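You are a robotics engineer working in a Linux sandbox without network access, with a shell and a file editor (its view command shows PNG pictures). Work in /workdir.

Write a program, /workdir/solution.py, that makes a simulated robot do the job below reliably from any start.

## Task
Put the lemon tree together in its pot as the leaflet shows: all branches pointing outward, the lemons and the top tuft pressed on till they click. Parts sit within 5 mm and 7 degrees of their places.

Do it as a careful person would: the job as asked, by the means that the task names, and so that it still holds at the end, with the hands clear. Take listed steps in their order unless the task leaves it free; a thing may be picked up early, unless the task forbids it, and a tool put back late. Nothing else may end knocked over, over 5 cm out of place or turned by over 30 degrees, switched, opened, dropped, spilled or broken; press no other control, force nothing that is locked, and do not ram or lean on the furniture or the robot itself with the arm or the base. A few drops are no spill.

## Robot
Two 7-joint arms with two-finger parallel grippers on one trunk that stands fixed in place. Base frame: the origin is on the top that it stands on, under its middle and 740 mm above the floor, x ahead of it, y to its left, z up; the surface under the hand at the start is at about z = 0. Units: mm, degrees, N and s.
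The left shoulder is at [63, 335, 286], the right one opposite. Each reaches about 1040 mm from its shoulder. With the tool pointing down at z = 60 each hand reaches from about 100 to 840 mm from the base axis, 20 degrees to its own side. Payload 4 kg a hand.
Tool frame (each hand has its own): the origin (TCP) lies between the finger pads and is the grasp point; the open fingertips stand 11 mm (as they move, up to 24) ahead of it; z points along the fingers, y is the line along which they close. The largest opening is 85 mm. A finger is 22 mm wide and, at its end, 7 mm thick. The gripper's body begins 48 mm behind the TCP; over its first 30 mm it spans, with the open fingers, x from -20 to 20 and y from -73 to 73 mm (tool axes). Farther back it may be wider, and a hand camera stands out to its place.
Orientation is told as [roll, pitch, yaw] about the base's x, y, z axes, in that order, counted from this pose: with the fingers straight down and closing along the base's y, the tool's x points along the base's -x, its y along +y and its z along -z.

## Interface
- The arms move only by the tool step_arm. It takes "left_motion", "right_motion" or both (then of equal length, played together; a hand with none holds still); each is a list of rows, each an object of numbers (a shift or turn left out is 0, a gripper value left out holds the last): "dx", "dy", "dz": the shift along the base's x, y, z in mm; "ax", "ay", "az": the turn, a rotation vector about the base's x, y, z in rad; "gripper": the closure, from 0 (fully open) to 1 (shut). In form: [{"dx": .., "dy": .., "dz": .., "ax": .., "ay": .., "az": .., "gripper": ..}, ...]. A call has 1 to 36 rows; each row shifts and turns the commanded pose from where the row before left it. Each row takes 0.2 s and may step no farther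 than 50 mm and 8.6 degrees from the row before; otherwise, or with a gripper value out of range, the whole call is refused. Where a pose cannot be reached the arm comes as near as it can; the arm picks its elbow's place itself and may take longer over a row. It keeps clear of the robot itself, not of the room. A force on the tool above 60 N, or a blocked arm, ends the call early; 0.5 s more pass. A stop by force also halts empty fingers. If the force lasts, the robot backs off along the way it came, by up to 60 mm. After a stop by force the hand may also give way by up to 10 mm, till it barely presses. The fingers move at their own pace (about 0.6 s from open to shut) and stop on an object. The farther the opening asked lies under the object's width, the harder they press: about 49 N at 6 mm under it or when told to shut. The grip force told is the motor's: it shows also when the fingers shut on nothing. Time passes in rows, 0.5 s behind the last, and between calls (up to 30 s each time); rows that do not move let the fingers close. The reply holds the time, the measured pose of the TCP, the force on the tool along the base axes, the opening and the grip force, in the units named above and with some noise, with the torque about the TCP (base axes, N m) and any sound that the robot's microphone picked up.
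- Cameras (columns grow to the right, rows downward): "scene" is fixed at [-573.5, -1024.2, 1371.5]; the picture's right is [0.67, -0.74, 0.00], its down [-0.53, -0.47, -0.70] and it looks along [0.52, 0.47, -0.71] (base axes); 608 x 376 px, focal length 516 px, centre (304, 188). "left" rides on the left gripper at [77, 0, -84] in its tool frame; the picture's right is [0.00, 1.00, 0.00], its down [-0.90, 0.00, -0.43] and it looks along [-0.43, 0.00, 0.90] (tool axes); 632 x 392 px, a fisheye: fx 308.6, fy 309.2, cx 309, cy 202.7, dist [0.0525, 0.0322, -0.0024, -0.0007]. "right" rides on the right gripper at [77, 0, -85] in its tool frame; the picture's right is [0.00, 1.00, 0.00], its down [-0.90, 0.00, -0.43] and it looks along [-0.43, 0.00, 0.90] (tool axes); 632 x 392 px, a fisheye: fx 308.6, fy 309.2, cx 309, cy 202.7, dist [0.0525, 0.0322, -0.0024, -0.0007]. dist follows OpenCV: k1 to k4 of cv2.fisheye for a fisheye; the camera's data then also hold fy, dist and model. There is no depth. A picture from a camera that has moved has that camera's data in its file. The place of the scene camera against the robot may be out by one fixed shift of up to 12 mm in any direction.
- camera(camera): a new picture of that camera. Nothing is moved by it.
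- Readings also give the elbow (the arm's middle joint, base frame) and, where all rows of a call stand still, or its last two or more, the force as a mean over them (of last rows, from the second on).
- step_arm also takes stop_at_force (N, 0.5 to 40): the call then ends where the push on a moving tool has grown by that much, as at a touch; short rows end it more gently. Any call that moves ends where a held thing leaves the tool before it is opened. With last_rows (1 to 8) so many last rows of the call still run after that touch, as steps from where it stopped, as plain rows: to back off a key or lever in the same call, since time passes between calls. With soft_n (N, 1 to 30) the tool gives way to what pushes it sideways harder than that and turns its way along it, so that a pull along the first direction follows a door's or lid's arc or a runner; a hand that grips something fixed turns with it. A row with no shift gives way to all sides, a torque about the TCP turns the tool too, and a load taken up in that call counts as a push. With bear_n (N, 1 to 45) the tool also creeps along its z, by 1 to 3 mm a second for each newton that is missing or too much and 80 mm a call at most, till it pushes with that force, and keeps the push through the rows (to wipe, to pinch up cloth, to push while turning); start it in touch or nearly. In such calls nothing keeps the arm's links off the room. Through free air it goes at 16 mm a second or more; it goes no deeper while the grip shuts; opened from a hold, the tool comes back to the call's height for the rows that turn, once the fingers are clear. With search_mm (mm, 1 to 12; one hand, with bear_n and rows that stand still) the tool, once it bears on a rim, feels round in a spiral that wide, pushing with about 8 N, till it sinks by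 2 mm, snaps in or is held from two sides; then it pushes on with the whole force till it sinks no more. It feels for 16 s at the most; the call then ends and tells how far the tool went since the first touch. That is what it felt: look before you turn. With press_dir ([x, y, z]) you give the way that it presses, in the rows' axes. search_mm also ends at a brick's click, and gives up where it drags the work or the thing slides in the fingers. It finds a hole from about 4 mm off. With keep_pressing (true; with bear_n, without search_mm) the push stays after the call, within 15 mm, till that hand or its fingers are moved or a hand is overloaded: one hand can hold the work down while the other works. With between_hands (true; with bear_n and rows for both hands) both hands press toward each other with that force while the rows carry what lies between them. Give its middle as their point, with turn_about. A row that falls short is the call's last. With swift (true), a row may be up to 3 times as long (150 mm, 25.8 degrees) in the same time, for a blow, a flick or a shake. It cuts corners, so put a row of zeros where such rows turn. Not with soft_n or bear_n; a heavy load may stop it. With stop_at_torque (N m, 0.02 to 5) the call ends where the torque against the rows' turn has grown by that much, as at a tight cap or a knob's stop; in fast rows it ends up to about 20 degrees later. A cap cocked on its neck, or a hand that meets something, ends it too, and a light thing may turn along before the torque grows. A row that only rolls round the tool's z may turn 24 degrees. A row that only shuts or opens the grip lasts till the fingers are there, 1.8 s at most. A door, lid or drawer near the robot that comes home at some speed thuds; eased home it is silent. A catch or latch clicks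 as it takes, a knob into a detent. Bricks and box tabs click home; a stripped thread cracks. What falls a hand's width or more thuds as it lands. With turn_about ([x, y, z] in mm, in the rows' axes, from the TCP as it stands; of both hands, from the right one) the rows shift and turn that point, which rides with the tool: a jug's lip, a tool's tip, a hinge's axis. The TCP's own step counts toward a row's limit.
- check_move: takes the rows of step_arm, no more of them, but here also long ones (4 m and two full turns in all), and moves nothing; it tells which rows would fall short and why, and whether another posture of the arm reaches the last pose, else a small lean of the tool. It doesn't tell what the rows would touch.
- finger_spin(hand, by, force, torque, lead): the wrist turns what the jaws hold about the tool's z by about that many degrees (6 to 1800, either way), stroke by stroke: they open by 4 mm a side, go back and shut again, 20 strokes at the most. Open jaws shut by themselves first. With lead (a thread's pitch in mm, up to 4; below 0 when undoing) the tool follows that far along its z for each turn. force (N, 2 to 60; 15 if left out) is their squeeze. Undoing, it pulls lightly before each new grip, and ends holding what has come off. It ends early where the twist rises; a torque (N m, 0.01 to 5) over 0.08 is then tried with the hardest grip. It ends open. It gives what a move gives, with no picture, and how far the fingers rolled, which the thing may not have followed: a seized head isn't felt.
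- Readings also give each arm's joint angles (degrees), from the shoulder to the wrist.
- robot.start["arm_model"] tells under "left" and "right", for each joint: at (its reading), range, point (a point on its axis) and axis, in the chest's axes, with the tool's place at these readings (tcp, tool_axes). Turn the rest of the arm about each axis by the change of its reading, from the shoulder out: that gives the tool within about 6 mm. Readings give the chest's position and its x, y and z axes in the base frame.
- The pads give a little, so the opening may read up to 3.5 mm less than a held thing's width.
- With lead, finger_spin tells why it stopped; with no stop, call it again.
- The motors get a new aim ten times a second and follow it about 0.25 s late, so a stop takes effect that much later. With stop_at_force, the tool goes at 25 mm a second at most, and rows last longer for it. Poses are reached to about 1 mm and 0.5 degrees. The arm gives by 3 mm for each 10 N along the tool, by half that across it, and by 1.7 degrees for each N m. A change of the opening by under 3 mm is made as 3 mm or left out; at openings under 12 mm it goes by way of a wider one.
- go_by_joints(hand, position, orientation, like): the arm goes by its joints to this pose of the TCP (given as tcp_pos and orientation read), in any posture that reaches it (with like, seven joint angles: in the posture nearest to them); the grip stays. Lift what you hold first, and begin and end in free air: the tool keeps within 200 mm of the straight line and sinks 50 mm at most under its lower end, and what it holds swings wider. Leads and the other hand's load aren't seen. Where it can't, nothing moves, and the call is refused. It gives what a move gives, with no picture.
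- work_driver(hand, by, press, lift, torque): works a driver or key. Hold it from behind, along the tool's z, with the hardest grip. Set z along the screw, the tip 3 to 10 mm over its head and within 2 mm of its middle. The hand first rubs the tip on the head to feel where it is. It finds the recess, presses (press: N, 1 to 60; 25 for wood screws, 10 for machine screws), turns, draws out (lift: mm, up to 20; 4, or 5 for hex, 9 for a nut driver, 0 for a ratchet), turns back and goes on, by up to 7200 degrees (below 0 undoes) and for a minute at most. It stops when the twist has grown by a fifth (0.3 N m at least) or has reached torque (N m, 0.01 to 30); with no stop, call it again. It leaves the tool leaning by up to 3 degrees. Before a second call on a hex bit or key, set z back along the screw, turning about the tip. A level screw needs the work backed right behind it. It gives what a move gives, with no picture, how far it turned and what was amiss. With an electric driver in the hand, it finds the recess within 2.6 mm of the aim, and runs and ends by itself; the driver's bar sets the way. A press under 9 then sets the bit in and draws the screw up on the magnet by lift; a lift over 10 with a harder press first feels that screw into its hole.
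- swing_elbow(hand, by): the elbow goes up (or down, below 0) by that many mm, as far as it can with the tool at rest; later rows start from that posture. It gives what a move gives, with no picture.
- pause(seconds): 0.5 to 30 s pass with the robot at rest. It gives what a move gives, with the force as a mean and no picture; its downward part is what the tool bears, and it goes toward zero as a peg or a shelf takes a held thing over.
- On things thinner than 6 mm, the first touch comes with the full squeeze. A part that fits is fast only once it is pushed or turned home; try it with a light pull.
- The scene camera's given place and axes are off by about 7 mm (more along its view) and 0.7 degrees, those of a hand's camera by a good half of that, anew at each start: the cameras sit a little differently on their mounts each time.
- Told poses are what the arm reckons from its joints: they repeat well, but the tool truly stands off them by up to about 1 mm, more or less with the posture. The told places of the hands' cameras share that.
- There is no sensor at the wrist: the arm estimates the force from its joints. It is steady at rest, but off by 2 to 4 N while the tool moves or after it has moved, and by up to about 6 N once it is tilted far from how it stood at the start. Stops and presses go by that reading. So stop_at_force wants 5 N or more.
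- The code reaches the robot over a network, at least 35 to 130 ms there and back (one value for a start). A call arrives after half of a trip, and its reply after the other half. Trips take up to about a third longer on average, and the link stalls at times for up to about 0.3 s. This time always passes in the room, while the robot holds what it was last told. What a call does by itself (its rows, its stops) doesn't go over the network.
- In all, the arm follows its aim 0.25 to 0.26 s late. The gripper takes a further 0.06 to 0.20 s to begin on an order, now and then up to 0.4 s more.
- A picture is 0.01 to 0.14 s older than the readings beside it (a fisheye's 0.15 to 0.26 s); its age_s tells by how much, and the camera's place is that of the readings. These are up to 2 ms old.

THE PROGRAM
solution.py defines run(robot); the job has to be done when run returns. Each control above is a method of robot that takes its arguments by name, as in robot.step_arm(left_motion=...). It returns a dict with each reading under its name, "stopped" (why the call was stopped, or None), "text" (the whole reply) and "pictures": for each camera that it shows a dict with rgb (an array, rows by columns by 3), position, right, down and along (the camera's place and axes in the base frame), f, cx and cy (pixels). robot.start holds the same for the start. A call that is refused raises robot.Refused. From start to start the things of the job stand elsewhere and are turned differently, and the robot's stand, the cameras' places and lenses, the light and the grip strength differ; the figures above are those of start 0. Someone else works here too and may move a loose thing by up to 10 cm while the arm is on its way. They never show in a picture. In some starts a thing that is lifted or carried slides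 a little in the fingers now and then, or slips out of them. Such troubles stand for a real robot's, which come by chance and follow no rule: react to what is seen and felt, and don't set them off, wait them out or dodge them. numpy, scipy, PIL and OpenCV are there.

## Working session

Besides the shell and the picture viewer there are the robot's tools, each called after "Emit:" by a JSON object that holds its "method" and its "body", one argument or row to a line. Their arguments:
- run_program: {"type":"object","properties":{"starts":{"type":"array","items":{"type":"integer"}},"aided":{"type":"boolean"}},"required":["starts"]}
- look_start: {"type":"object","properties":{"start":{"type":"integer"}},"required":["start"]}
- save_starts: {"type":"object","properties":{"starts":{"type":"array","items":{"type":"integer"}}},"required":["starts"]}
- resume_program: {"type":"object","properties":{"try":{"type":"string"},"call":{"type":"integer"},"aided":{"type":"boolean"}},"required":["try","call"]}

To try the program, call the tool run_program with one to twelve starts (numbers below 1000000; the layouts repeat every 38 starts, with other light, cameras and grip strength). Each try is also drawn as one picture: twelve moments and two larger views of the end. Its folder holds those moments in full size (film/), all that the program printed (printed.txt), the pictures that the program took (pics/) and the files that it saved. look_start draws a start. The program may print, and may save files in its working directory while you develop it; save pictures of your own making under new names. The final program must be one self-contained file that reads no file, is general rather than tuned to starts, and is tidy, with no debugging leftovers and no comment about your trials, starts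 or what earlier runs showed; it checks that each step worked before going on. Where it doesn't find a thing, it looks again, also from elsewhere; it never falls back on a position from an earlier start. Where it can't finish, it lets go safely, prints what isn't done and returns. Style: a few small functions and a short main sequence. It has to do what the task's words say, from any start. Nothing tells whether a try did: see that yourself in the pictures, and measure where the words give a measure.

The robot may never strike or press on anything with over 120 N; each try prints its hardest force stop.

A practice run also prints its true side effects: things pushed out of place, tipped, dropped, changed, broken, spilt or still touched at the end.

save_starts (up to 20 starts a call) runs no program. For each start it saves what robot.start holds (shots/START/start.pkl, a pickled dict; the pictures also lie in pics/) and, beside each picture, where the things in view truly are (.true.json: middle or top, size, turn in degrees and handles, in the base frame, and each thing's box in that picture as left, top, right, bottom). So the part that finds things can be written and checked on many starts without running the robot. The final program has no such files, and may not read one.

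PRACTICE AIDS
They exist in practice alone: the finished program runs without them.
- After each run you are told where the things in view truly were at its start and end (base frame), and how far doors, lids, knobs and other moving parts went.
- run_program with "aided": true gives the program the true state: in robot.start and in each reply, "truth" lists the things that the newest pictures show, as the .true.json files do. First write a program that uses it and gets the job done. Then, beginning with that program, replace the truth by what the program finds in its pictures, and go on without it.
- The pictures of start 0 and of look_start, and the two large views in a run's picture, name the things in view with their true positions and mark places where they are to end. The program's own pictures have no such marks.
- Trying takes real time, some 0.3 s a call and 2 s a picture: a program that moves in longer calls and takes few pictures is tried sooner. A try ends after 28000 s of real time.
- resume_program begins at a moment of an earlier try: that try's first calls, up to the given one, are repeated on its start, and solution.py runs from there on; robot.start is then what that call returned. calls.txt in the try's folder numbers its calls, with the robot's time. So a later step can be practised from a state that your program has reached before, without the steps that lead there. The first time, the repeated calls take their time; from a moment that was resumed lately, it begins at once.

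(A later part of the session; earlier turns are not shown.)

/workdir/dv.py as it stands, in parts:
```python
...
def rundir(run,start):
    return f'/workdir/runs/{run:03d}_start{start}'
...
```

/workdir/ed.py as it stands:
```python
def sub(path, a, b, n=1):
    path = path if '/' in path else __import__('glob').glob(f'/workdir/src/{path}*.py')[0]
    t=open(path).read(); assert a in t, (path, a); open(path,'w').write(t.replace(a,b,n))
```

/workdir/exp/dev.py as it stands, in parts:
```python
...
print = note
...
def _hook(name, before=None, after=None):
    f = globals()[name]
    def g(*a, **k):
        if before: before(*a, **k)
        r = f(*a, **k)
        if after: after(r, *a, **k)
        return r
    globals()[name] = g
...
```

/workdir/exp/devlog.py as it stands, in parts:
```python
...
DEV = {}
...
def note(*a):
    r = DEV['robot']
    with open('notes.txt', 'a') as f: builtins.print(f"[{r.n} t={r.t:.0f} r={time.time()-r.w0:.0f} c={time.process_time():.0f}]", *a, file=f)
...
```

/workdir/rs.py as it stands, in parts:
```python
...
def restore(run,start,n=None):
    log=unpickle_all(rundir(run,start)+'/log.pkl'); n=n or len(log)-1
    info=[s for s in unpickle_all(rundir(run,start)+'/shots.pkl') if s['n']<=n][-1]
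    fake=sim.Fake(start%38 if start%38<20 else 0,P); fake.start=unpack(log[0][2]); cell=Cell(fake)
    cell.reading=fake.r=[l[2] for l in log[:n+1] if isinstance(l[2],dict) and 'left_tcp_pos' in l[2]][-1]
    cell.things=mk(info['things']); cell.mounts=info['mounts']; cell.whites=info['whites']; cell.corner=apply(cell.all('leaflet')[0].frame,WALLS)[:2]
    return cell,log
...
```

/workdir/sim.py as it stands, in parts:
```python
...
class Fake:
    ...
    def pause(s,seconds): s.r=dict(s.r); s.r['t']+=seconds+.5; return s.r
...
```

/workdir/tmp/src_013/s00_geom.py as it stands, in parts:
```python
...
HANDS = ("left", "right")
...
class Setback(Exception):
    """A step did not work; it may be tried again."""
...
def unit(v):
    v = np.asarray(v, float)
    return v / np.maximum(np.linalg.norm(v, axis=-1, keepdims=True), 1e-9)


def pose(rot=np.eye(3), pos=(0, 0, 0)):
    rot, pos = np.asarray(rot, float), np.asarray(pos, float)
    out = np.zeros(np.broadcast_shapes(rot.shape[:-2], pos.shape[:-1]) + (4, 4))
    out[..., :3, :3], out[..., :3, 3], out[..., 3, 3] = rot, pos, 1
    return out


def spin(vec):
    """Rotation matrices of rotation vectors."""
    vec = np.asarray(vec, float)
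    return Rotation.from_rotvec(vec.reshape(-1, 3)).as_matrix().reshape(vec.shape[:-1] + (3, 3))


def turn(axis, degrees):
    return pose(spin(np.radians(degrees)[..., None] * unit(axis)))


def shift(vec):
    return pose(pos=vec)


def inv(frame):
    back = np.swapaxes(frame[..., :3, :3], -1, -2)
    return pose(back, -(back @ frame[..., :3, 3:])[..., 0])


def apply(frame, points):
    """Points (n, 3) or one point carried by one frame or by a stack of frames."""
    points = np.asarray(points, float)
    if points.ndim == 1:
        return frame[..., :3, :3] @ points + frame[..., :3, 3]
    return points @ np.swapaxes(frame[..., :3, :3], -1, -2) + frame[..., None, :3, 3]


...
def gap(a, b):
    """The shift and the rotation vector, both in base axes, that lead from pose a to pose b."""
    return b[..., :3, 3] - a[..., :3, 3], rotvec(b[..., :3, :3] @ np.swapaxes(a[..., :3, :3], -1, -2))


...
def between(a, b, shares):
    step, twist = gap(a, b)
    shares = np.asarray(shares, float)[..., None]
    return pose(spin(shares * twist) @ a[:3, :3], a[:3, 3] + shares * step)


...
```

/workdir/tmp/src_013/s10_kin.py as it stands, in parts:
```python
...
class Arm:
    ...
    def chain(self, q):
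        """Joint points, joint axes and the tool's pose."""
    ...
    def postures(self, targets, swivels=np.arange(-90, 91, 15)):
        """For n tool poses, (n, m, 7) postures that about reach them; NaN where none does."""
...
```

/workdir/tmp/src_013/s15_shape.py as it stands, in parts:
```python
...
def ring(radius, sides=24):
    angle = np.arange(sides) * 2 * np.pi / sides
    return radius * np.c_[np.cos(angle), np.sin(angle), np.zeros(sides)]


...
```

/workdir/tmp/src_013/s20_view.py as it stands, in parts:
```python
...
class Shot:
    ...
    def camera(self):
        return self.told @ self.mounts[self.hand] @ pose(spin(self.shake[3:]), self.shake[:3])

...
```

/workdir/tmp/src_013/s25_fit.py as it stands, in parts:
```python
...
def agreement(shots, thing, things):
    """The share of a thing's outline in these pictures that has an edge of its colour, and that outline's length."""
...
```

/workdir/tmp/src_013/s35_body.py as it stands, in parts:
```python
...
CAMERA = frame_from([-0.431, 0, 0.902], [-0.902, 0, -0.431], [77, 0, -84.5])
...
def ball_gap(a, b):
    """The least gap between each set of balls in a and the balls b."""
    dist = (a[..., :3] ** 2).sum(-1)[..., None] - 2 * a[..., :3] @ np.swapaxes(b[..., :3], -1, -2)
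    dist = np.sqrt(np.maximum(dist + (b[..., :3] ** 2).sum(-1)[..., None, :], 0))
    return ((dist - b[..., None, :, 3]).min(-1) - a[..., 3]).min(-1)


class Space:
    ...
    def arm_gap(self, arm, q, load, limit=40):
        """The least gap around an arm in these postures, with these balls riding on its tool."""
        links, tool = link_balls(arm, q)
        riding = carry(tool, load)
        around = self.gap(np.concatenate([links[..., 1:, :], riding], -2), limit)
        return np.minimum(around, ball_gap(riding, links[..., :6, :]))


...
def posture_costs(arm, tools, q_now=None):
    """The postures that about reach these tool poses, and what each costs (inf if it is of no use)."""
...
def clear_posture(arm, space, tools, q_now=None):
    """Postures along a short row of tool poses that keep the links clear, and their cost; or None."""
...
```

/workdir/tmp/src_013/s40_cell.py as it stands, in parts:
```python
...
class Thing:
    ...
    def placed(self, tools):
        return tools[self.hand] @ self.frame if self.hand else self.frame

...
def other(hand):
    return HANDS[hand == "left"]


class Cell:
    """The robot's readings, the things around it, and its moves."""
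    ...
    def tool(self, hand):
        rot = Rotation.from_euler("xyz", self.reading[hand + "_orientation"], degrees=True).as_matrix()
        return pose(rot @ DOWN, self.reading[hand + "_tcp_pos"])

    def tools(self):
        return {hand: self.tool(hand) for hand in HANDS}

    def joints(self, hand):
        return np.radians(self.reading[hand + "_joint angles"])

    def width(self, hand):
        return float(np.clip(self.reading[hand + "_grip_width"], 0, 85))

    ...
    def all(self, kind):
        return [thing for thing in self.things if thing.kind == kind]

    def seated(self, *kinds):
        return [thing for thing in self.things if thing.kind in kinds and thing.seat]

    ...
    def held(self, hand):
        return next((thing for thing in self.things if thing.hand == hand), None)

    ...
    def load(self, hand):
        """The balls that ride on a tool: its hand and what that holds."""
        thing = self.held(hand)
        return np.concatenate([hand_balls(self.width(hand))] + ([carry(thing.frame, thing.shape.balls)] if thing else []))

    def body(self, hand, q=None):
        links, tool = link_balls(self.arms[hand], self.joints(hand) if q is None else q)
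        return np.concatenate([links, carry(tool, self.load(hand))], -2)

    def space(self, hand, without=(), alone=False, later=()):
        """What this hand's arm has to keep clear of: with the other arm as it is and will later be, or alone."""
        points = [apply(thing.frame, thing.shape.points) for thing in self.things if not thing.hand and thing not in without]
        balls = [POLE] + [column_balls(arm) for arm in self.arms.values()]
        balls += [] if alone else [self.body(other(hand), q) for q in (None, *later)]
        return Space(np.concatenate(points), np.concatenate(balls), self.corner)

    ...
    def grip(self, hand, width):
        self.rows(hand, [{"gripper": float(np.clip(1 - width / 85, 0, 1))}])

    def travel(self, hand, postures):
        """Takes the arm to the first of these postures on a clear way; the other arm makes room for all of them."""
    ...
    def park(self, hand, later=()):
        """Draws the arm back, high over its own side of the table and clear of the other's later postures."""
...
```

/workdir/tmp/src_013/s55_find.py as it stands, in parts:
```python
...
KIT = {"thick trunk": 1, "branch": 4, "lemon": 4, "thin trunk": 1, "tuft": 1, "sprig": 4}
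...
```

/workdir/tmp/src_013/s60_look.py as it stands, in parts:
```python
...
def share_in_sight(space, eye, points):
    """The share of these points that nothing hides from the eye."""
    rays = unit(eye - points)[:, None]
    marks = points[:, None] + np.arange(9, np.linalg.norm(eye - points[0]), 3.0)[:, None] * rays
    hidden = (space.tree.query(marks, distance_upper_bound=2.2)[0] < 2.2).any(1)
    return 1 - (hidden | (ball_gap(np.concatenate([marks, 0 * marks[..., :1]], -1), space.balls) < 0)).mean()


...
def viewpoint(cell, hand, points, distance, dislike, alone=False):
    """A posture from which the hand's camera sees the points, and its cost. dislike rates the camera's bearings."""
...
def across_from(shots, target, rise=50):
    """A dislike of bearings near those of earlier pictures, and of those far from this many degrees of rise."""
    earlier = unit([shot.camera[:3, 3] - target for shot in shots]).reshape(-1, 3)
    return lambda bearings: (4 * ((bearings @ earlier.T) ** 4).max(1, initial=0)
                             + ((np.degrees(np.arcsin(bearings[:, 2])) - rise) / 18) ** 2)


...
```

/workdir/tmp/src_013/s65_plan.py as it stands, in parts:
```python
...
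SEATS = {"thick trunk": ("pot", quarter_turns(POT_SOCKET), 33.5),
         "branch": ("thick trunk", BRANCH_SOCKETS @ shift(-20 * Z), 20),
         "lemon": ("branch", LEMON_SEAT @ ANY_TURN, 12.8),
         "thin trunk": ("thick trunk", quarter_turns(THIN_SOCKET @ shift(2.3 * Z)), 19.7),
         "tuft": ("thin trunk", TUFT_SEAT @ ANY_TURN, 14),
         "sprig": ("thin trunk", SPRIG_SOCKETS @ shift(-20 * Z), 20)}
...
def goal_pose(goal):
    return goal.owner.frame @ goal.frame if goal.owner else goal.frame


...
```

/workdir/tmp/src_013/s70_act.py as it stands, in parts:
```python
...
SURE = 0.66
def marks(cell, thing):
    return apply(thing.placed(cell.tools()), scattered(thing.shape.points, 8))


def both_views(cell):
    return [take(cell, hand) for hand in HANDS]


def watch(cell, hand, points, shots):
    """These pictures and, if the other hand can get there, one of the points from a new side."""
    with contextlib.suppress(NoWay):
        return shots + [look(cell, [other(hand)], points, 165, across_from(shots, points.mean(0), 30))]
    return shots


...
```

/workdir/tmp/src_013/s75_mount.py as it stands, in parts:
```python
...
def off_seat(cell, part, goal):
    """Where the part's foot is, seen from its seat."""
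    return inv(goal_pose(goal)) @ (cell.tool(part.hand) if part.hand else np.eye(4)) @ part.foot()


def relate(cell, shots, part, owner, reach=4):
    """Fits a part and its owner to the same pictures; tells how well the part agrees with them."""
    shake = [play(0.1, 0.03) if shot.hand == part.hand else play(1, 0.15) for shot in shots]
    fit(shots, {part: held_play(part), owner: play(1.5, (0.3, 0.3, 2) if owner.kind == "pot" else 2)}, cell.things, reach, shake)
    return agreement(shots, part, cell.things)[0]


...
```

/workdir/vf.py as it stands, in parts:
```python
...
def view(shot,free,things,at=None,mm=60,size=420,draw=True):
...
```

View /workdir/v/a.png

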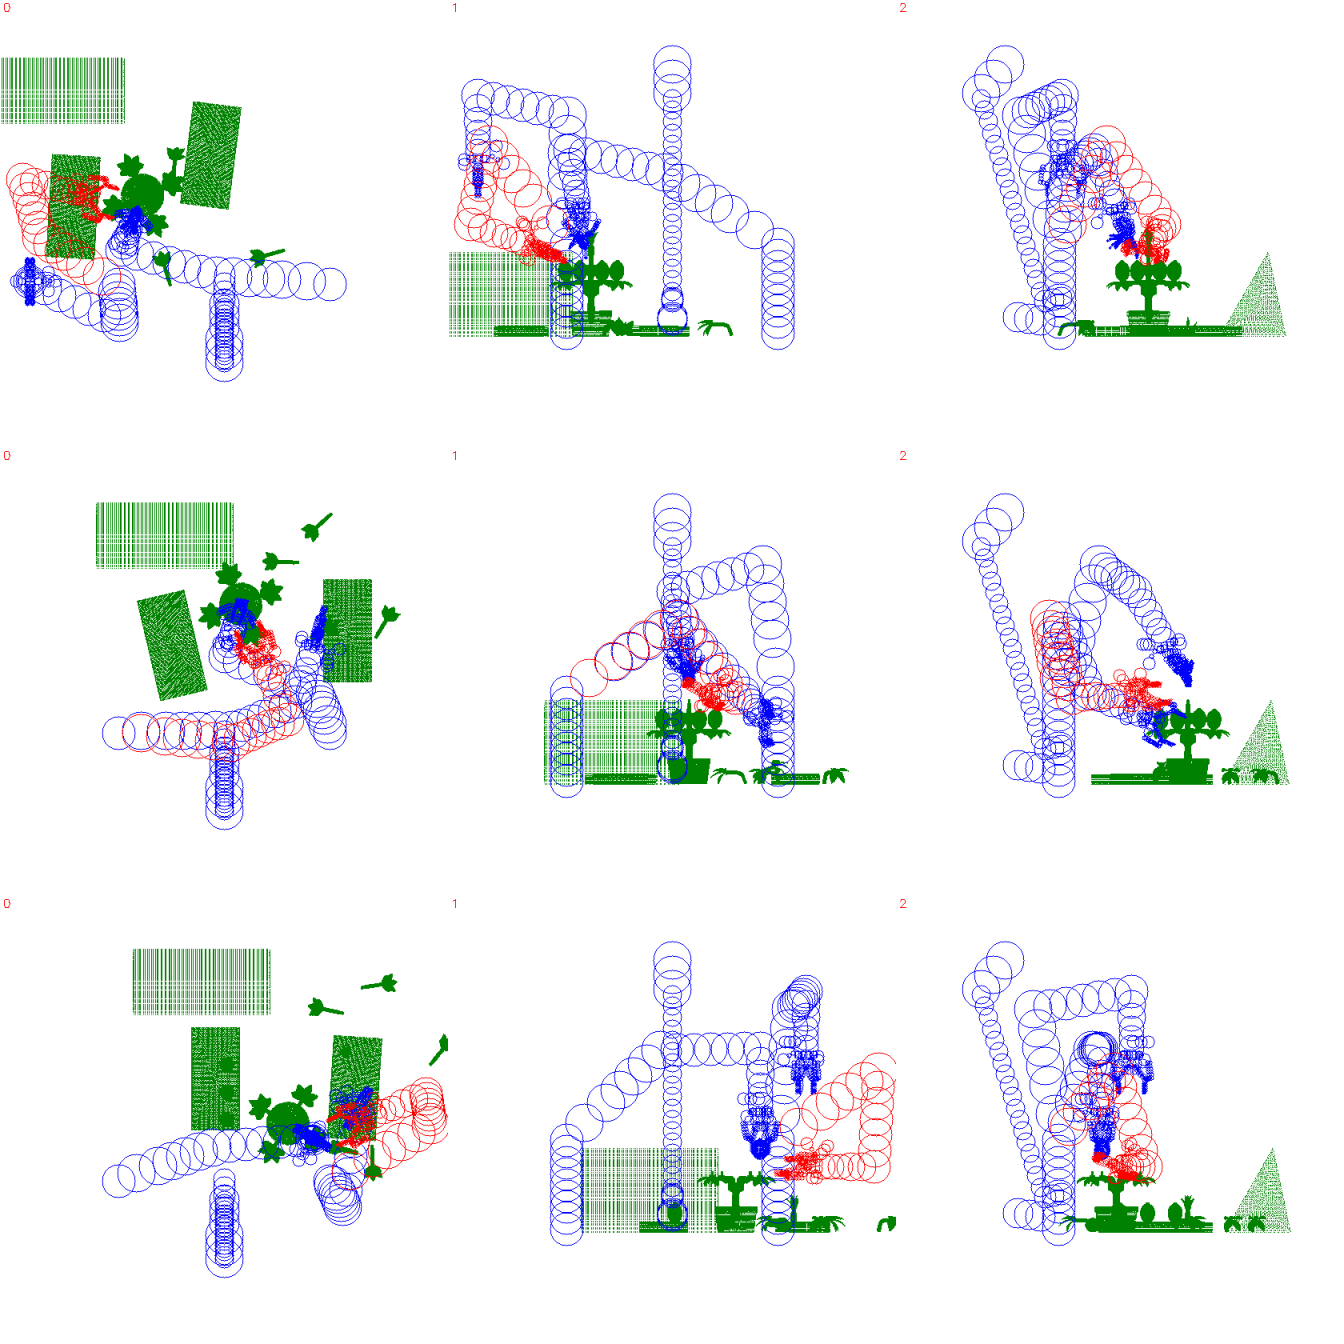

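```bash
cd /workdir && export OMP_NUM_THREADS=1 OPENBLAS_NUM_THREADS=1 && cat > tmp/p1.py <<'EOF'
from ed import sub
sub('s35','''def route(arm, space, load, start, end, rng, direct=True):
    """Postures from start to end with clear, straight ways between them; None if none is found."""''',
'''def route(arm, space, load, start, end, rng, room, direct):
    """Postures from start to end with straight ways between them that have so much room; None if none is found."""''')
sub('s35','np.minimum(25, (end_gaps','np.minimum(room, (end_gaps')
sub('s35','space.arm_gap(arm, nodes, load) > 34','space.arm_gap(arm, nodes, load) > 1.35 * room')
sub('s40','''        for attempt in range(4):
            way = route(arm, self.space(hand), self.load(hand), self.joints(hand), goal, self.rng, attempt == 0)
            if way is None:
                break
''','''        for attempt in range(4):
            ways = (route(arm, self.space(hand), self.load(hand), self.joints(hand), goal, self.rng, room, attempt == 0) for room in (25, 15))
            way = next(filter(None, ways), None)
            if way is None:
                break
''')
EOF
PYTHONPATH=. python3 tmp/p1.py
cat > t54.py <<'EOF'
"""observer success at logged failures"""
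from rs import *
import types
np.set_printoptions(precision=1,suppress=True,linewidth=170)
run=int(sys.argv[1])
for start in map(int,sys.argv[2:]):
    ns=sorted({int(l[1:].split()[0]) for l in open(rundir(run,start)+'/notes.txt') if 'NO OBSERVER' in l})
    for n in ns:
        cell,log=restore(run,start,n)
        hand=[h for h in HANDS if cell.held(h)][0]; part=cell.held(hand); o=other(hand)
        pts=apply(part.placed(cell.tools()),ring(9,6)-4*Z)
        shots=[types.SimpleNamespace(camera=cell.tool(h)@CAMERA) for h in HANDS]
        out=[]
        for far in (165,206,264):
            t=time.time()
            q,c=viewpoint(cell,o,pts,far,across_from(shots,pts.mean(0),30))
            if q is None: out.append(f'none {time.time()-t:.0f}s'); continue
            near=ball_gap(cell.body(o,q),cell.body(hand))
            ws=[route(cell.arms[o],cell.space(o),cell.load(o),cell.joints(o),q,cell.rng,r,True) for r in (25,15,10)]
            out.append(f'c={c:.1f} gap={near:.0f} dq={np.degrees(abs(q-cell.joints(o)).max()):.0f} way={[w and len(w) for w in ws]} {time.time()-t:.0f}s')
        print(start,n,hand,part.kind,f'g0={cell.space(o).arm_gap(cell.arms[o],cell.joints(o)[None],cell.load(o))[0]:.0f}',*out,sep=' | ',flush=True)
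EOF
(python3 t54.py 13 52 6 12 > tmp/a.txt 2>&1 &) ; python3 t54.py 13 19 17 56 15 48; sleep 30; cat tmp/a.txt
```

```text
19 | 110 | left | thick trunk | g0=36 | c=4.9 gap=33 dq=120 way=[None, None, None] 18s | c=5.4 gap=50 dq=69 way=[2, 2, 2] 1s | c=3.4 gap=59 dq=91 way=[None, None, None] 13s
19 | 160 | right | branch | g0=28 | c=4.2 gap=32 dq=106 way=[None, None, None] 11s | c=3.7 gap=61 dq=104 way=[None, None, None] 11s | c=3.5 gap=58 dq=87 way=[None, None, None] 10s
19 | 371 | left | lemon | g0=19 | c=5.6 gap=49 dq=123 way=[None, None, None] 15s | c=3.9 gap=29 dq=55 way=[3, 2, 2] 1s | c=4.7 gap=82 dq=108 way=[None, None, None] 13s
19 | 542 | right | lemon | g0=40 | c=5.2 gap=45 dq=126 way=[None, None, None] 7s | c=4.3 gap=33 dq=50 way=[2, 2, 2] 0s | c=4.0 gap=42 dq=50 way=[2, 2, 2] 0s
19 | 547 | right | lemon | g0=40 | c=6.2 gap=28 dq=123 way=[None, None, None] 7s | c=4.4 gap=38 dq=126 way=[None, None, None] 7s | c=4.1 gap=36 dq=50 way=[2, 2, 2] 0s
17 | 224 | right | branch | g0=40 | c=10.7 gap=50 dq=47 way=[2, 2, 2] 1s | c=8.2 gap=32 dq=112 way=[None, None, None] 13s | c=7.7 gap=31 dq=110 way=[5, None, None] 11s
17 | 314 | right | branch | g0=32 | c=5.5 gap=50 dq=128 way=[None, None, None] 13s | c=3.6 gap=41 dq=125 way=[None, None, None] 12s | c=3.8 gap=92 dq=137 way=[4, 4, 4] 7s
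17 | 797 | left | sprig | g0=40 | c=3.2 gap=34 dq=94 way=[None, None, None] 4s | c=3.1 gap=76 dq=112 way=[None, None, None] 4s | c=3.1 gap=46 dq=70 way=[None, None, None] 4s
17 | 860 | left | sprig | g0=33 | c=5.1 gap=53 dq=108 way=[3, 3, 3] 2s | c=3.8 gap=35 dq=118 way=[None, None, None] 16s | c=2.2 gap=49 dq=90 way=[4, 3, 3] 2s
56 | 816 | right | sprig | g0=40 | c=4.2 gap=34 dq=97 way=[None, None, None] 11s | c=2.9 gap=42 dq=100 way=[None, None, None] 9s | c=4.1 gap=46 dq=140 way=[None, None, None] 8s
56 | 821 | right | sprig | g0=40 | c=4.2 gap=55 dq=78 way=[None, None, 3] 8s | c=3.5 gap=65 dq=95 way=[None, None, 3] 8s | c=4.1 gap=77 dq=95 way=[None, None, None] 10s
15 | 329 | left | branch | g0=23 | c=4.9 gap=38 dq=94 way=[None, None, None] 11s | c=3.4 gap=54 dq=101 way=[None, 4, None] 11s | c=2.9 gap=40 dq=111 way=[4, 3, 4] 4s
15 | 561 | left | lemon | g0=23 | c=4.5 gap=39 dq=125 way=[None, None, None] 17s | c=4.9 gap=37 dq=126 way=[None, None, None] 20s | c=4.6 gap=60 dq=129 way=[None, None, None] 20s
48 | 220 | left | branch | g0=29 | c=5.2 gap=35 dq=98 way=[None, None, None] 15s | c=3.6 gap=45 dq=80 way=[None, None, None] 14s | c=3.6 gap=58 dq=96 way=[None, None, None] 16s
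48 | 441 | left | lemon | g0=27 | c=4.8 gap=35 dq=51 way=[3, 3, 3] 2s | c=4.3 gap=36 dq=55 way=[3, 3, 2] 2s | c=4.0 gap=57 dq=40 way=[3, 2, 2] 1s
52 | 212 | right | branch | g0=40 | c=4.2 gap=45 dq=131 way=[None, None, None] 16s | c=3.6 gap=38 dq=120 way=[None, None, None] 14s | c=2.9 gap=30 dq=97 way=[4, 4, None] 6s
52 | 682 | right | tuft | g0=20 | c=3.5 gap=33 dq=57 way=[None, 2, 2] 2s | c=4.2 gap=31 dq=30 way=[None, 3, 2] 2s | c=4.4 gap=43 dq=49 way=[3, 3, 3] 1s
52 | 687 | right | tuft | g0=24 | c=6.6 gap=59 dq=172 way=[None, None, None] 20s | c=6.0 gap=50 dq=175 way=[None, None, None] 21s | c=4.6 gap=64 dq=102 way=[None, None, 4] 5s
52 | 692 | right | tuft | g0=24 | c=7.0 gap=42 dq=152 way=[None, None, None] 16s | c=6.1 gap=51 dq=175 way=[None, None, None] 22s | c=5.1 gap=46 dq=81 way=[None, None, None] 7s
6 | 108 | right | thick trunk | g0=19 | c=4.9 gap=31 dq=43 way=[None, 3, 3] 3s | c=4.1 gap=31 dq=40 way=[2, 2, 2] 0s | c=3.1 gap=28 dq=104 way=[None, None, None] 12s
6 | 187 | left | branch | g0=19 | c=3.0 gap=37 dq=110 way=[None, None, None] 12s | c=2.8 gap=27 dq=100 way=[None, None, None] 11s | c=2.9 gap=28 dq=91 way=[None, None, None] 9s
6 | 639 | right | thin trunk | g0=40 | c=7.2 gap=34 dq=117 way=[None, None, None] 15s | c=5.3 gap=42 dq=135 way=[None, None, None] 12s | c=4.7 gap=67 dq=21 way=[2, 2, 2] 0s
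6 | 691 | right | tuft | g0=29 | c=5.6 gap=36 dq=129 way=[None, None, None] 14s | c=3.8 gap=36 dq=120 way=[None, None, None] 12s | c=4.6 gap=65 dq=119 way=[None, None, None] 10s
6 | 957 | left | sprig | g0=39 | c=4.7 gap=31 dq=70 way=[None, None, None] 7s | c=4.2 gap=50 dq=53 way=[2, 2, 2] 0s | c=3.2 gap=56 dq=66 way=[2, 2, 2] 0s
6 | 989 | left | sprig | g0=19 | c=9.5 gap=39 dq=124 way=[None, None, None] 11s | c=7.8 gap=30 dq=108 way=[None, None, None] 7s | c=6.6 gap=38 dq=101 way=[None, None, None] 10s
6 | 1073 | left | sprig | g0=21 | c=4.9 gap=36 dq=75 way=[None, None, None] 9s | c=4.7 gap=57 dq=134 way=[None, None, None] 15s | c=3.5 gap=44 dq=39 way=[3, 2, 2] 0s
12 | 368 | left | lemon | g0=40 | c=4.4 gap=37 dq=95 way=[None, None, 3] 7s | c=4.0 gap=51 dq=109 way=[None, None, None] 7s | c=4.3 gap=61 dq=132 way=[None, None, 3] 4s
12 | 558 | left | lemon | g0=32 | c=6.6 gap=58 dq=163 way=[None, None, None] 17s | c=5.5 gap=63 dq=168 way=[None, None, None] 22s | c=4.2 gap=61 dq=26 way=[3, 2, 2] 1s
```

```bash
cd /workdir && export OMP_NUM_THREADS=1 OPENBLAS_NUM_THREADS=1 && cp tmp/src_013/s35_body.py tmp/src_013/s40_cell.py src/ && diff -r src tmp/src_013 | grep -v pycache; cat > tmp/p1.py <<'EOF'
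from ed import sub
sub('s35','def posture_costs(arm, tools, q_now=None):','def posture_costs(arm, tools, q_now=None, laziness=1):')
sub('s35','cost += abs(degrees - np.degrees(q_now)).max(-1) / 50','cost += laziness * abs(degrees - np.degrees(q_now)).max(-1) / 50')
sub('s35','def clear_posture(arm, space, tools, q_now=None):','def clear_posture(arm, space, tools, q_now=None, laziness=1):')
sub('s35','posture_costs(arm, tools[:1], q_now))','posture_costs(arm, tools[:1], q_now, laziness))')
sub('s60','def viewpoint(cell, hand, points, distance, dislike, alone=False):','def viewpoint(cell, hand, points, distance, dislike, laziness):')
sub('s60','''    tools = cameras @ inv(CAMERA)
''','''    tools, alone = cameras @ inv(CAMERA), not cell.held(other(hand))
''')
sub('s60','posture_costs(arm, tools[batch], cell.joints(hand))','posture_costs(arm, tools[batch], cell.joints(hand), laziness)')
sub('s60','clear_posture(arm, space, tools[i, None], cell.joints(hand))','clear_posture(arm, space, tools[i, None], cell.joints(hand), laziness)')
sub('s60','''    """Takes a picture of the points with whichever of these hands gets the better view."""
    for far in distance * np.array([1, 1.25, 1.6]):
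        choices = [(*viewpoint(cell, hand, points, far, dislike, not cell.held(other(hand))), hand) for hand in hands]
''','''    """Takes a picture of the points with the hand that gets the better view or, if the way is barred, a nearer one."""
    for far, laziness in ((1, 1), (1.15, 3), (1.3, 10), (1.6, 1), (1.8, 5)):
        choices = [(*viewpoint(cell, hand, points, far * distance, dislike, laziness), hand) for hand in hands]
''')
EOF
PYTHONPATH=. python3 tmp/p1.py
python3 - <<'EOF'
s=open('t54.py').read()
s=s.replace("for far in (165,206,264):","for far,lazy in ((1.15,3),(1.3,10),(1.8,5)):").replace("viewpoint(cell,o,pts,far,across_from(shots,pts.mean(0),30))","viewpoint(cell,o,pts,far*165,across_from(shots,pts.mean(0),30),lazy)").replace("cell.rng,r,True) for r in (25,15,10)]","cell.rng)]")
s=s.replace("near=ball_gap(cell.body(o,q),cell.body(hand))","cam=(cell.arms[o].chain(q)[2]@CAMERA)[:3,3]; near=share_in_sight(cell.space(o),cam,pts); ang=[np.degrees(np.arccos(unit(cam-pts.mean(0))@unit(s.camera[:3,3]-pts.mean(0)))).round() for s in shots]")
s=s.replace("gap={near:.0f}","see={near:.1f} ang={min(ang):.0f}")
open('t54.py','w').write(s)
EOF
(python3 t54.py 13 52 6 12 > tmp/a.txt 2>&1 &) ; python3 t54.py 13 19 17 56 15 48; sleep 10; cat tmp/a.txt
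```

```text
19 | 110 | left | thick trunk | g0=36 | c=8.7 see=0.8 ang=7 dq=34 way=[2] 1s | c=9.0 see=0.8 ang=5 dq=13 way=[2] 1s | c=6.6 see=0.8 ang=24 dq=15 way=[3] 1s
19 | 160 | right | branch | g0=28 | c=4.9 see=1.0 ang=36 dq=20 way=[2] 0s | c=6.7 see=0.8 ang=13 dq=8 way=[2] 0s | c=5.7 see=1.0 ang=33 dq=22 way=[2] 0s
19 | 371 | left | lemon | g0=19 | c=5.8 see=1.0 ang=20 dq=16 way=[3] 1s | c=8.5 see=0.8 ang=15 dq=12 way=[2] 0s | c=8.8 see=0.8 ang=5 dq=25 way=[2] 0s
19 | 542 | right | lemon | g0=40 | c=6.8 see=1.0 ang=42 dq=51 way=[2] 0s | c=13.4 see=1.0 ang=44 dq=50 way=[2] 0s | c=8.7 see=1.0 ang=35 dq=51 way=[2] 0s
19 | 547 | right | lemon | g0=40 | c=8.4 see=1.0 ang=22 dq=67 way=[2] 0s | c=13.5 see=1.0 ang=37 dq=50 way=[2] 0s | c=9.0 see=1.0 ang=34 dq=61 way=[2] 0s
17 | 224 | right | branch | g0=40 | c=12.5 see=0.0 ang=26 dq=27 way=[2] 1s | c=15.7 see=0.0 ang=19 dq=21 way=[2] 0s | c=14.0 see=0.0 ang=9 dq=18 way=[2] 1s
17 | 314 | right | branch | g0=32 | c=7.7 see=0.8 ang=31 dq=44 way=[3] 1s | c=11.3 see=0.8 ang=34 dq=31 way=[3] 1s | c=7.4 see=0.8 ang=22 dq=28 way=[2] 0s
17 | 797 | left | sprig | g0=40 | c=6.8 see=0.8 ang=58 dq=77 way=[None] 2s | c=15.5 see=0.8 ang=63 dq=69 way=[3] 1s | c=9.5 see=1.0 ang=39 dq=69 way=[3] 0s
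17 | 860 | left | sprig | g0=33 | c=6.3 see=1.0 ang=23 dq=17 way=[2] 1s | c=6.7 see=0.8 ang=6 dq=6 way=[2] 0s | c=6.2 see=0.8 ang=3 dq=7 way=[2] 0s
56 | 816 | right | sprig | g0=40 | c=6.2 see=1.0 ang=57 dq=82 way=[None] 4s | c=16.2 see=0.8 ang=45 dq=60 way=[None] 3s | c=11.1 see=0.8 ang=11 dq=42 way=[2] 0s
56 | 821 | right | sprig | g0=40 | c=6.1 see=0.8 ang=55 dq=59 way=[None] 3s | c=15.4 see=0.8 ang=46 dq=59 way=[None] 3s | c=10.9 see=0.8 ang=13 dq=41 way=[2] 0s
15 | 329 | left | branch | g0=23 | c=8.3 see=0.8 ang=82 dq=89 way=[None] 5s | c=12.4 see=0.8 ang=11 dq=31 way=[2] 1s | c=7.3 see=1.0 ang=15 dq=34 way=[3] 0s
15 | 561 | left | lemon | g0=23 | c=6.1 see=1.0 ang=12 dq=15 way=[3] 1s | c=8.1 see=0.8 ang=10 dq=11 way=[2] 0s | c=7.4 see=1.0 ang=21 dq=19 way=[2] 0s
48 | 220 | left | branch | g0=29 | c=6.4 see=1.0 ang=21 dq=28 way=[2] 1s | c=7.7 see=1.0 ang=14 dq=15 way=[2] 0s | c=4.7 see=1.0 ang=11 dq=8 way=[2] 0s
48 | 441 | left | lemon | g0=27 | c=6.3 see=1.0 ang=29 dq=36 way=[3] 1s | c=8.1 see=1.0 ang=12 dq=14 way=[2] 0s | c=5.8 see=1.0 ang=10 dq=9 way=[2] 0s
52 | 212 | right | branch | g0=40 | c=6.8 see=0.8 ang=1 dq=5 way=[2] 0s | c=8.3 see=0.8 ang=10 dq=13 way=[2] 0s | c=6.2 see=1.0 ang=24 dq=20 way=[2] 0s
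52 | 682 | right | tuft | g0=20 | c=6.3 see=0.8 ang=45 dq=52 way=[3] 1s | c=9.7 see=1.0 ang=45 dq=30 way=[3] 1s | c=7.7 see=0.7 ang=44 dq=35 way=[4] 1s
52 | 687 | right | tuft | g0=24 | c=9.7 see=0.7 ang=64 dq=83 way=[None] 3s | c=19.3 see=1.0 ang=29 dq=62 way=[None] 2s | c=11.2 see=0.7 ang=57 dq=75 way=[None] 3s
52 | 692 | right | tuft | g0=24 | c=9.6 see=0.7 ang=65 dq=82 way=[None] 3s | c=21.3 see=0.7 ang=63 dq=85 way=[None] 3s | c=11.2 see=0.7 ang=58 dq=77 way=[None] 3s
6 | 108 | right | thick trunk | g0=19 | c=5.3 see=1.0 ang=29 dq=42 way=[3] 1s | c=9.6 see=0.7 ang=12 dq=11 way=[2] 0s | c=6.4 see=1.0 ang=29 dq=36 way=[3] 1s
6 | 187 | left | branch | g0=19 | c=5.2 see=1.0 ang=50 dq=32 way=[3] 1s | c=6.8 see=0.8 ang=5 dq=6 way=[2] 0s | c=4.6 see=1.0 ang=32 dq=25 way=[2] 0s
6 | 639 | right | thin trunk | g0=40 | c=8.1 see=0.7 ang=3 dq=9 way=[2] 1s | c=7.6 see=0.8 ang=16 dq=9 way=[2] 0s | c=7.0 see=1.0 ang=26 dq=22 way=[2] 0s
6 | 691 | right | tuft | g0=29 | c=6.6 see=1.0 ang=22 dq=30 way=[3] 1s | c=8.8 see=0.8 ang=11 dq=15 way=[2] 0s | c=7.2 see=1.0 ang=27 dq=23 way=[3] 1s
6 | 957 | left | sprig | g0=39 | c=6.4 see=1.0 ang=32 dq=29 way=[2] 0s | c=8.5 see=1.0 ang=17 dq=16 way=[2] 0s | c=5.2 see=1.0 ang=34 dq=30 way=[2] 0s
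6 | 989 | left | sprig | g0=19 | c=10.9 see=0.3 ang=39 dq=45 way=[3] 1s | c=15.6 see=0.2 ang=29 dq=29 way=[3] 1s | c=11.2 see=0.3 ang=42 dq=42 way=[3] 1s
6 | 1073 | left | sprig | g0=21 | c=6.7 see=1.0 ang=30 dq=26 way=[2] 0s | c=8.4 see=1.0 ang=19 dq=16 way=[2] 0s | c=5.2 see=1.0 ang=38 dq=25 way=[2] 0s
12 | 368 | left | lemon | g0=40 | c=7.7 see=1.0 ang=65 dq=85 way=[None] 3s | c=17.4 see=1.0 ang=67 dq=60 way=[None] 2s | c=11.6 see=0.5 ang=58 dq=60 way=[2] 0s
12 | 558 | left | lemon | g0=32 | c=6.6 see=1.0 ang=33 dq=25 way=[3] 1s | c=10.0 see=1.0 ang=40 dq=26 way=[3] 1s | c=7.6 see=0.8 ang=38 dq=36 way=[2] 0s
```

```bash
cd /workdir && for r in 013_start56 013_start92 012_start41 012_start43; do echo == $r; grep -B3 -A7 "not where it was\|has shifted" runs/$r/notes.txt | grep -v "  fit.*relate\|follow_tree" | cut -c1-150; done | head -90
```

```text
== 013_start56
[350 t=572 r=779 c=124]   fit52 measure lemon 2.8mm 7.6d ag=0.93/1.00
[350 t=572 r=779 c=124]  inspected lemon [428. 426.  59.] truth d=[ 0.9  1.7 -0.1] tilt 0/0
[355 t=582 r=787 c=125]   fit53 measure lemon 0.4mm 0.3d ag=0.93/0.99/0.63
[355 t=582 r=787 c=125] Trying again, as the lemon is not where it was.
[355 t=582 r=787 c=125] -- search near lemon [428. 426.  59.]
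[370 t=605 r=810 c=130]  unseen []
[370 t=605 r=810 c=130] == fetch lemon
[376 t=620 r=832 c=135]   fit54 measure lemon 0.4mm 1.0d ag=0.96/0.97
[376 t=620 r=833 c=135]  inspected lemon [429. 427.  59.] truth d=[ 0.3  0.8 -0.1] tilt 0/0
[381 t=635 r=844 c=137]   fit55 measure lemon 0.4mm 0.5d ag=0.98/0.91/0.94
[384 t=640 r=847 c=137]  held left cost 0.0 w 44.6->44.0 tool tilt 0 skew 0 grip 39.6
--
[490 t=787 r=1022 c=160]   fit74 measure lemon 2.0mm 0.0d ag=0.85/0.92
[490 t=787 r=1022 c=160]  inspected lemon [171. 443.  59.] truth d=[ 0.2  0.  -0. ] tilt 0/0
[497 t=807 r=1055 c=167]   fit75 measure lemon 0.5mm 1.9d ag=0.97/0.94/0.64
[497 t=807 r=1055 c=167] Trying again, as the lemon is not where it was.
[497 t=807 r=1055 c=167] -- search near lemon [171. 443.  59.]
[511 t=829 r=1082 c=172]  unseen []
[511 t=829 r=1082 c=172] == fetch lemon
[517 t=845 r=1107 c=177]   fit76 measure lemon 1.4mm 0.0d ag=0.87/0.97
[517 t=845 r=1107 c=177]  inspected lemon [257. 438.  59.] truth d=[-0.4  0.4 -0.1] tilt 0/0
[522 t=853 r=1116 c=179]   fit77 measure lemon 0.5mm 3.3d ag=0.88/0.97/0.91
[525 t=858 r=1119 c=179]  held left cost 0.1 w 44.6->44.0 tool tilt 30 skew 0 grip 39.6
== 013_start92
[416 t=757 r=966 c=165]   fit62 measure lemon 0.2mm 0.9d ag=0.67/0.81
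[416 t=757 r=966 c=165]  inspected lemon [295. 141.  59.] truth d=[-0.2  0.4 -0. ] tilt 0/0
[420 t=763 r=971 c=166]   fit63 measure lemon 0.4mm 0.7d ag=0.73/0.81/0.63
[420 t=763 r=971 c=166] Trying again, as the lemon is not where it was.
[420 t=763 r=971 c=166] -- search near lemon [295. 141.  59.]
[436 t=792 r=996 c=171]  unseen []
[436 t=792 r=996 c=171] == fetch lemon
[445 t=813 r=1018 c=176]   fit64 measure lemon 0.6mm 1.5d ag=0.93/0.85
[445 t=813 r=1018 c=176]  inspected lemon [210. 138.  59.] truth d=[-0.5  0.5 -0.1] tilt 0/0
[450 t=822 r=1029 c=177]   fit65 measure lemon 0.2mm 0.2d ag=0.92/0.85/0.74
[453 t=827 r=1032 c=177]  held right cost 0.0 w 44.6->43.5 tool tilt 0 skew 30 grip 49.5
--
[798 t=1385 r=1902 c=295]  sits True [-0.5 -0.5  0.4] 1.8d truth d=[-1.1  0.7 -1.6] tilt 4/4
[798 t=1385 r=1902 c=295] == fetch sprig
[809 t=1433 r=1987 c=322]   fit127 measure sprig 15.5mm 9.1d ag=0.24/0.10
[809 t=1433 r=1987 c=322] Trying again, as the sprig is not where it was.
[809 t=1433 r=1987 c=322] -- search near sprig [ 319. -378.   53.]
[823 t=1455 r=2008 c=324]  unseen []
[823 t=1455 r=2008 c=324] == fetch sprig
[835 t=1495 r=2063 c=339]   fit128 measure sprig 0.8mm 0.1d ag=0.93/0.95
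[835 t=1495 r=2063 c=339]  inspected sprig [ 317. -373.   51.] truth d=[ 0.  -1.9 -1.6] tilt 1/1
[840 t=1503 r=2071 c=341]   fit129 measure sprig 0.2mm 0.0d ag=0.94/0.92/0.96
[843 t=1508 r=2074 c=341]  held left cost 1.6 w 9.5->7.6 tool tilt 14 skew 0 grip 50.6
== 012_start41
[346 t=597 r=895 c=135]   fit52 measure lemon 0.9mm 1.6d ag=0.85/0.77
[346 t=597 r=895 c=135]  inspected lemon [432. 201.  59.] truth d=[ 1.4  0.8 -0.1] tilt 0/0
[351 t=604 r=907 c=136]   fit53 measure lemon 0.2mm 0.3d ag=0.79/0.78/0.59
[351 t=604 r=907 c=136] Trying again, as the lemon is not where it was.
[351 t=604 r=907 c=136] -- search near lemon [432. 201.  59.]
[366 t=629 r=943 c=142]  unseen []
[366 t=629 r=943 c=142] == fetch lemon
[373 t=646 r=969 c=148]   fit54 measure lemon 0.5mm 0.5d ag=0.48/0.93
[373 t=646 r=969 c=148]  inspected lemon [432. 201.  59.] truth d=[ 0.9  0.6 -0.1] tilt 0/0
[381 t=663 r=989 c=150]   fit55 measure lemon 0.2mm 3.5d ag=0.48/0.93/0.80
[384 t=667 r=995 c=150]  held left cost 0.0 w 44.6->43.5 tool tilt 0 skew 30 grip 41.6
== 012_start43
[412 t=714 r=1045 c=156] Trying again, as no clear way for the left arm.
[412 t=714 r=1045 c=156] == fetch lemon
[420 t=733 r=1076 c=163]   fit63 measure lemon 1.1mm 1.9d ag=0.88/0.58
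[420 t=733 r=1076 c=163] Trying again, as the lemon is not where it was.
[420 t=733 r=1076 c=163] -- search near lemon [421.  67.  59.]
[438 t=768 r=1128 c=171]  unseen []
[438 t=768 r=1128 c=171] == fetch lemon
[447 t=790 r=1159 c=177]   fit64 measure lemon 0.3mm 1.1d ag=0.94/0.91
[447 t=790 r=1159 c=177]  inspected lemon [422.  67.  59.] truth d=[-0.9  1.6 -0.1] tilt 0/0
[453 t=802 r=1173 c=178]   fit65 measure lemon 0.4mm 1.5d ag=0.91/0.93/1.00
[456 t=806 r=1179 c=178]  held left cost 0.0 w 44.6->43.1 tool tilt 0 skew 0 grip 42.8
```

```bash
cd /workdir && export OMP_NUM_THREADS=1 OPENBLAS_NUM_THREADS=1
cat > tmp/p1.py <<'EOF'
from ed import sub
sub('s00','''def between(a, b, shares):
    step, twist = gap(a, b)
    shares = np.asarray(shares, float)[..., None]
    return pose(spin(shares * twist) @ a[:3, :3], a[:3, 3] + shares * step)


''','')
sub('s00','''HANDS = ("left", "right")
''','''HANDS = ("left", "right")
SIDES = {"left": 1, "right": -1}
''')
sub('s40','''        arm, side = self.arms[hand], 1 if hand == "left" else -1
        space, load = self.space(hand, later=later), self.load(hand)
''','''        arm, space, load = self.arms[hand], self.space(hand, later=later), self.load(hand)
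''')
sub('s40','shift([x, side * y, 440])','shift([x, SIDES[hand] * y, 440])')
sub('s70','''SURE = 0.66


''','')
sub('s70','''    if agreement(shots[-1:], part, cell.things)[0] < SURE:''','''    if agreement(shots[-1:], part, cell.things)[0] < (0.5 if part.kind == "lemon" else 0.66):''')
sub('s75','''def lower(cell, hand, goal):''','''def went_in(cell, part, goal, shots, need):
    """Whether a part that is still held has clicked, or shows in its seat with so much agreement."""
    sure = relate(cell, shots, part, goal.owner, 6)
    *aside, short = off_seat(cell, part, goal)[:3, 3]
    return part.clicked or (sure > need and np.hypot(*aside) < 3.5 and short < SEATS[part.kind][2] / 2)


def lower(cell, hand, goal):''')
sub('s75','''    shots = both_views(cell)
    sure = relate(cell, shots, part, goal.owner, 6)
    if sure < 0.5 and not part.clicked:
        sure = relate(cell, watch(cell, hand, marks(cell, part), shots), part, goal.owner, 6)
    *aside, short = off_seat(cell, part, goal)[:3, 3]
    if not part.clicked and (sure < 0.35 or np.hypot(*aside) > 3.5 or short > depth / 2):
        raise Setback(f"the {part.kind} did not go in")
''','''    shots, before = both_views(cell), part.frame
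    if not went_in(cell, part, goal, shots, 0.5):
        part.frame = before
        if not went_in(cell, part, goal, watch(cell, hand, marks(cell, part), shots), 0.35):
            raise Setback(f"the {part.kind} did not go in")
''')
sub('s75','''    cell.travel(hand, place.postures)
    waiting, cell.ahead''','''    if SIDES[hand] * (cell.tool(other(hand)) - goal_pose(goal))[1, 3] > 150:
        # The other arm would be shut in under this one, where it cannot watch.
        with contextlib.suppress(NoWay):
            cell.park(other(hand), place.postures)
    cell.travel(hand, place.postures)
    waiting, cell.ahead''')
EOF
PYTHONPATH=. python3 tmp/p1.py; grep -n "between(\|SURE" src/*.py exp/dev*.py; cat build.py; cat src/s15_shape.py | head -60
```

```text
"""build.py [extra files...]: concatenates src/s*.py (+ extras) to solution.py"""
import sys,glob,re
files=sorted(glob.glob('/workdir/src/s*.py'))+sys.argv[1:]
out=[]
for f in files:
    t=open(f).read()
    t=re.sub(r'^from s\d\d_\w+ import \*\n','',t,flags=re.M)
    out.append(t.strip('\n')+'\n')
open('/workdir/solution.py','w').write('\n\n'.join(out))
from s10_kin import *


# ---------------------------------------------------------------- shapes

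BARK, LEAF, PEEL, WOOD, MOSS, DARK, PLAIN = range(7)


def ring(radius, sides=24):
    angle = np.arange(sides) * 2 * np.pi / sides
    return radius * np.c_[np.cos(angle), np.sin(angle), np.zeros(sides)]


def square(width, depth=None):
    return np.array([[1, 1, 0], [-1, 1, 0], [-1, -1, 0], [1, -1, 0]]) * [width / 2, (depth or width) / 2, 0]


def spread(a, b, spacing):
    """Evenly spaced points on the segments from a to b, and the segment that each lies on."""
    counts = np.maximum(1, np.ceil(np.linalg.norm(b - a, axis=1) / spacing)).astype(int)
    index = np.repeat(np.arange(len(a)), counts)
    share = (np.arange(len(index)) - np.repeat(np.cumsum(counts) - counts, counts) + 0.5) / counts[index]
    return a[index] + share[:, None] * (b - a)[index], index, share, counts[index]


def thin_out(points, spacing):
    """Indices of one point for each cell of this size."""
    cells = np.floor(points / spacing).astype(np.int64) @ [1 << 40, 1 << 20, 1]
    return np.unique(cells, return_index=True)[1]


def cover(grid, spacing):
    """Points all over a grid of quadrangles."""
    a, b, c, d = (v.reshape(-1, 3) for v in (grid[:-1, :-1], grid[1:, :-1], grid[:-1, 1:], grid[1:, 1:]))
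    left, i, share, _ = spread(a, b, spacing * 0.7)
    points = spread(left, c[i] + share[:, None] * (d - c)[i], spacing * 0.7)[0]
    return points[thin_out(points, spacing)]


def scattered(points, count):
    """So many of the points, as far from each other as may be."""
    chosen, dist = [], np.linalg.norm(points - points.mean(0), axis=1)
    for _ in range(count):
        chosen.append(points[np.argmax(dist)])
        dist = np.minimum(dist, np.linalg.norm(points - chosen[-1], axis=1))
    return np.array(chosen)


class Shape:
    """A rigid form: coloured surface points, and edge samples that show where their two faces part."""

    def __init__(self, grain=1.5):
        self.grain, self.cores, self.halo = grain, {}, []
        self.points, self.colours = np.zeros((0, 3)), np.zeros(0, int)
        self.edges, self.edge_colours = np.zeros((0, 5, 3)), np.zeros(0, int)

    def balls(self):
        centres = self.points[thin_out(self.points, 6)]
        return np.c_[centres, np.full(len(centres), 2.5)]
```

```bash
cd /workdir && export OMP_NUM_THREADS=1 OPENBLAS_NUM_THREADS=1 && cat > exp/faults.py <<'EOF'
# ---- development: injected faults, by start
FAULTS = {
 38: [('pot', 'thick trunk', 0, (60, 50, 30)), ('mid', 'lemon', 0), ('wait', 'sprig', 1)],
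 40: [('mid', 'thick trunk', 0), ('wait', 'branch', 1), ('mid', 'tuft', 0)],
 49: [('pot', 'thick trunk', 0, (-15, 13, 10)), ('lift', 'lemon', 1), ('mid', 'thin trunk', 0)],
 77: [('wait', 'thick trunk', 0), ('mid', 'branch', 0), ('mid', 'sprig', 0)],
 79: [('wait', 'branch', 3), ('mid', 'lemon', 3), ('wait', 'sprig', 3)],
 81: [('pot', 'thick trunk', 0, (6, -5, 20)), ('wait', 'tuft', 0)],
 45: [('mid', 'branch', 2), ('wait', 'thin trunk', 0), ('mid', 'sprig', 2)],
 54: [('wait', 'lemon', 0), ('lift', 'sprig', 0)],
 90: [('pot', 'branch', 1, (-30, 28, 15)), ('lift', 'tuft', 0)],
 94: [('lift', 'thick trunk', 0), ('wait', 'lemon', 2), ('lift', 'thin trunk', 0)],
}
_faults = list(FAULTS.get(int(os.getcwd().rsplit('start', 1)[-1]) if 'start' in os.getcwd() else -1, []))
def _due(cell, mode, kind):
    for f in _faults:
        if f[:3] == (mode, kind, len(cell.seated(kind))):
            _faults.remove(f); return f
def _drop(cell, hand):
    note('!! DROP', cell.held(hand).kind, cell.tool(hand)[:3, 3].round())
    cell.robot.step_arm(**{hand + '_motion': [{'gripper': max(0, 1 - (cell.width(hand) + 14) / 85)}]})
    cell.robot.pause(seconds=1)
    cell.grip(hand, 0)
def _before_mount(cell, hand, place):
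    kind = cell.held(hand).kind
    if _due(cell, 'lift', kind): _drop(cell, hand)
    DEV['mid'] = (hand, place.postures[0]) if _due(cell, 'mid', kind) else None
_hook('mount', _before_mount)
_hook('aim', lambda cell, hand, goal: _due(cell, 'wait', cell.held(hand).kind) and _drop(cell, hand))
_swing = Cell.swing
def _swing2(cell, hand, q, splits=2):
    if DEV.get('mid') and DEV['mid'][0] == hand and abs(q - DEV['mid'][1]).max() < 1e-6:
        DEV['mid'] = None
        _swing(cell, hand, (cell.joints(hand) + q) / 2, splits); _drop(cell, hand)
    return _swing(cell, hand, q, splits)
Cell.swing = _swing2
def _before_fetch(cell, kind):
    f = _due(cell, 'pot', kind)
    if f:
        pot = cell.all('pot')[0]; move = shift([*f[3][:2], 0]) @ pot.frame @ turn(Z, f[3][2]) @ inv(pot.frame)
        note('!! POT', f[3], pot.frame[:3, 3].round())
        for t in [pot, *cell.seated(*KIT)]: t.frame = move @ t.frame
_hook('fetch', _before_fetch)
EOF
python3 build.py exp/devlog.py exp/dev.py exp/faults.py && python3 -c "import solution" && cp -r src tmp/src_014
```

```text
(no output)
```

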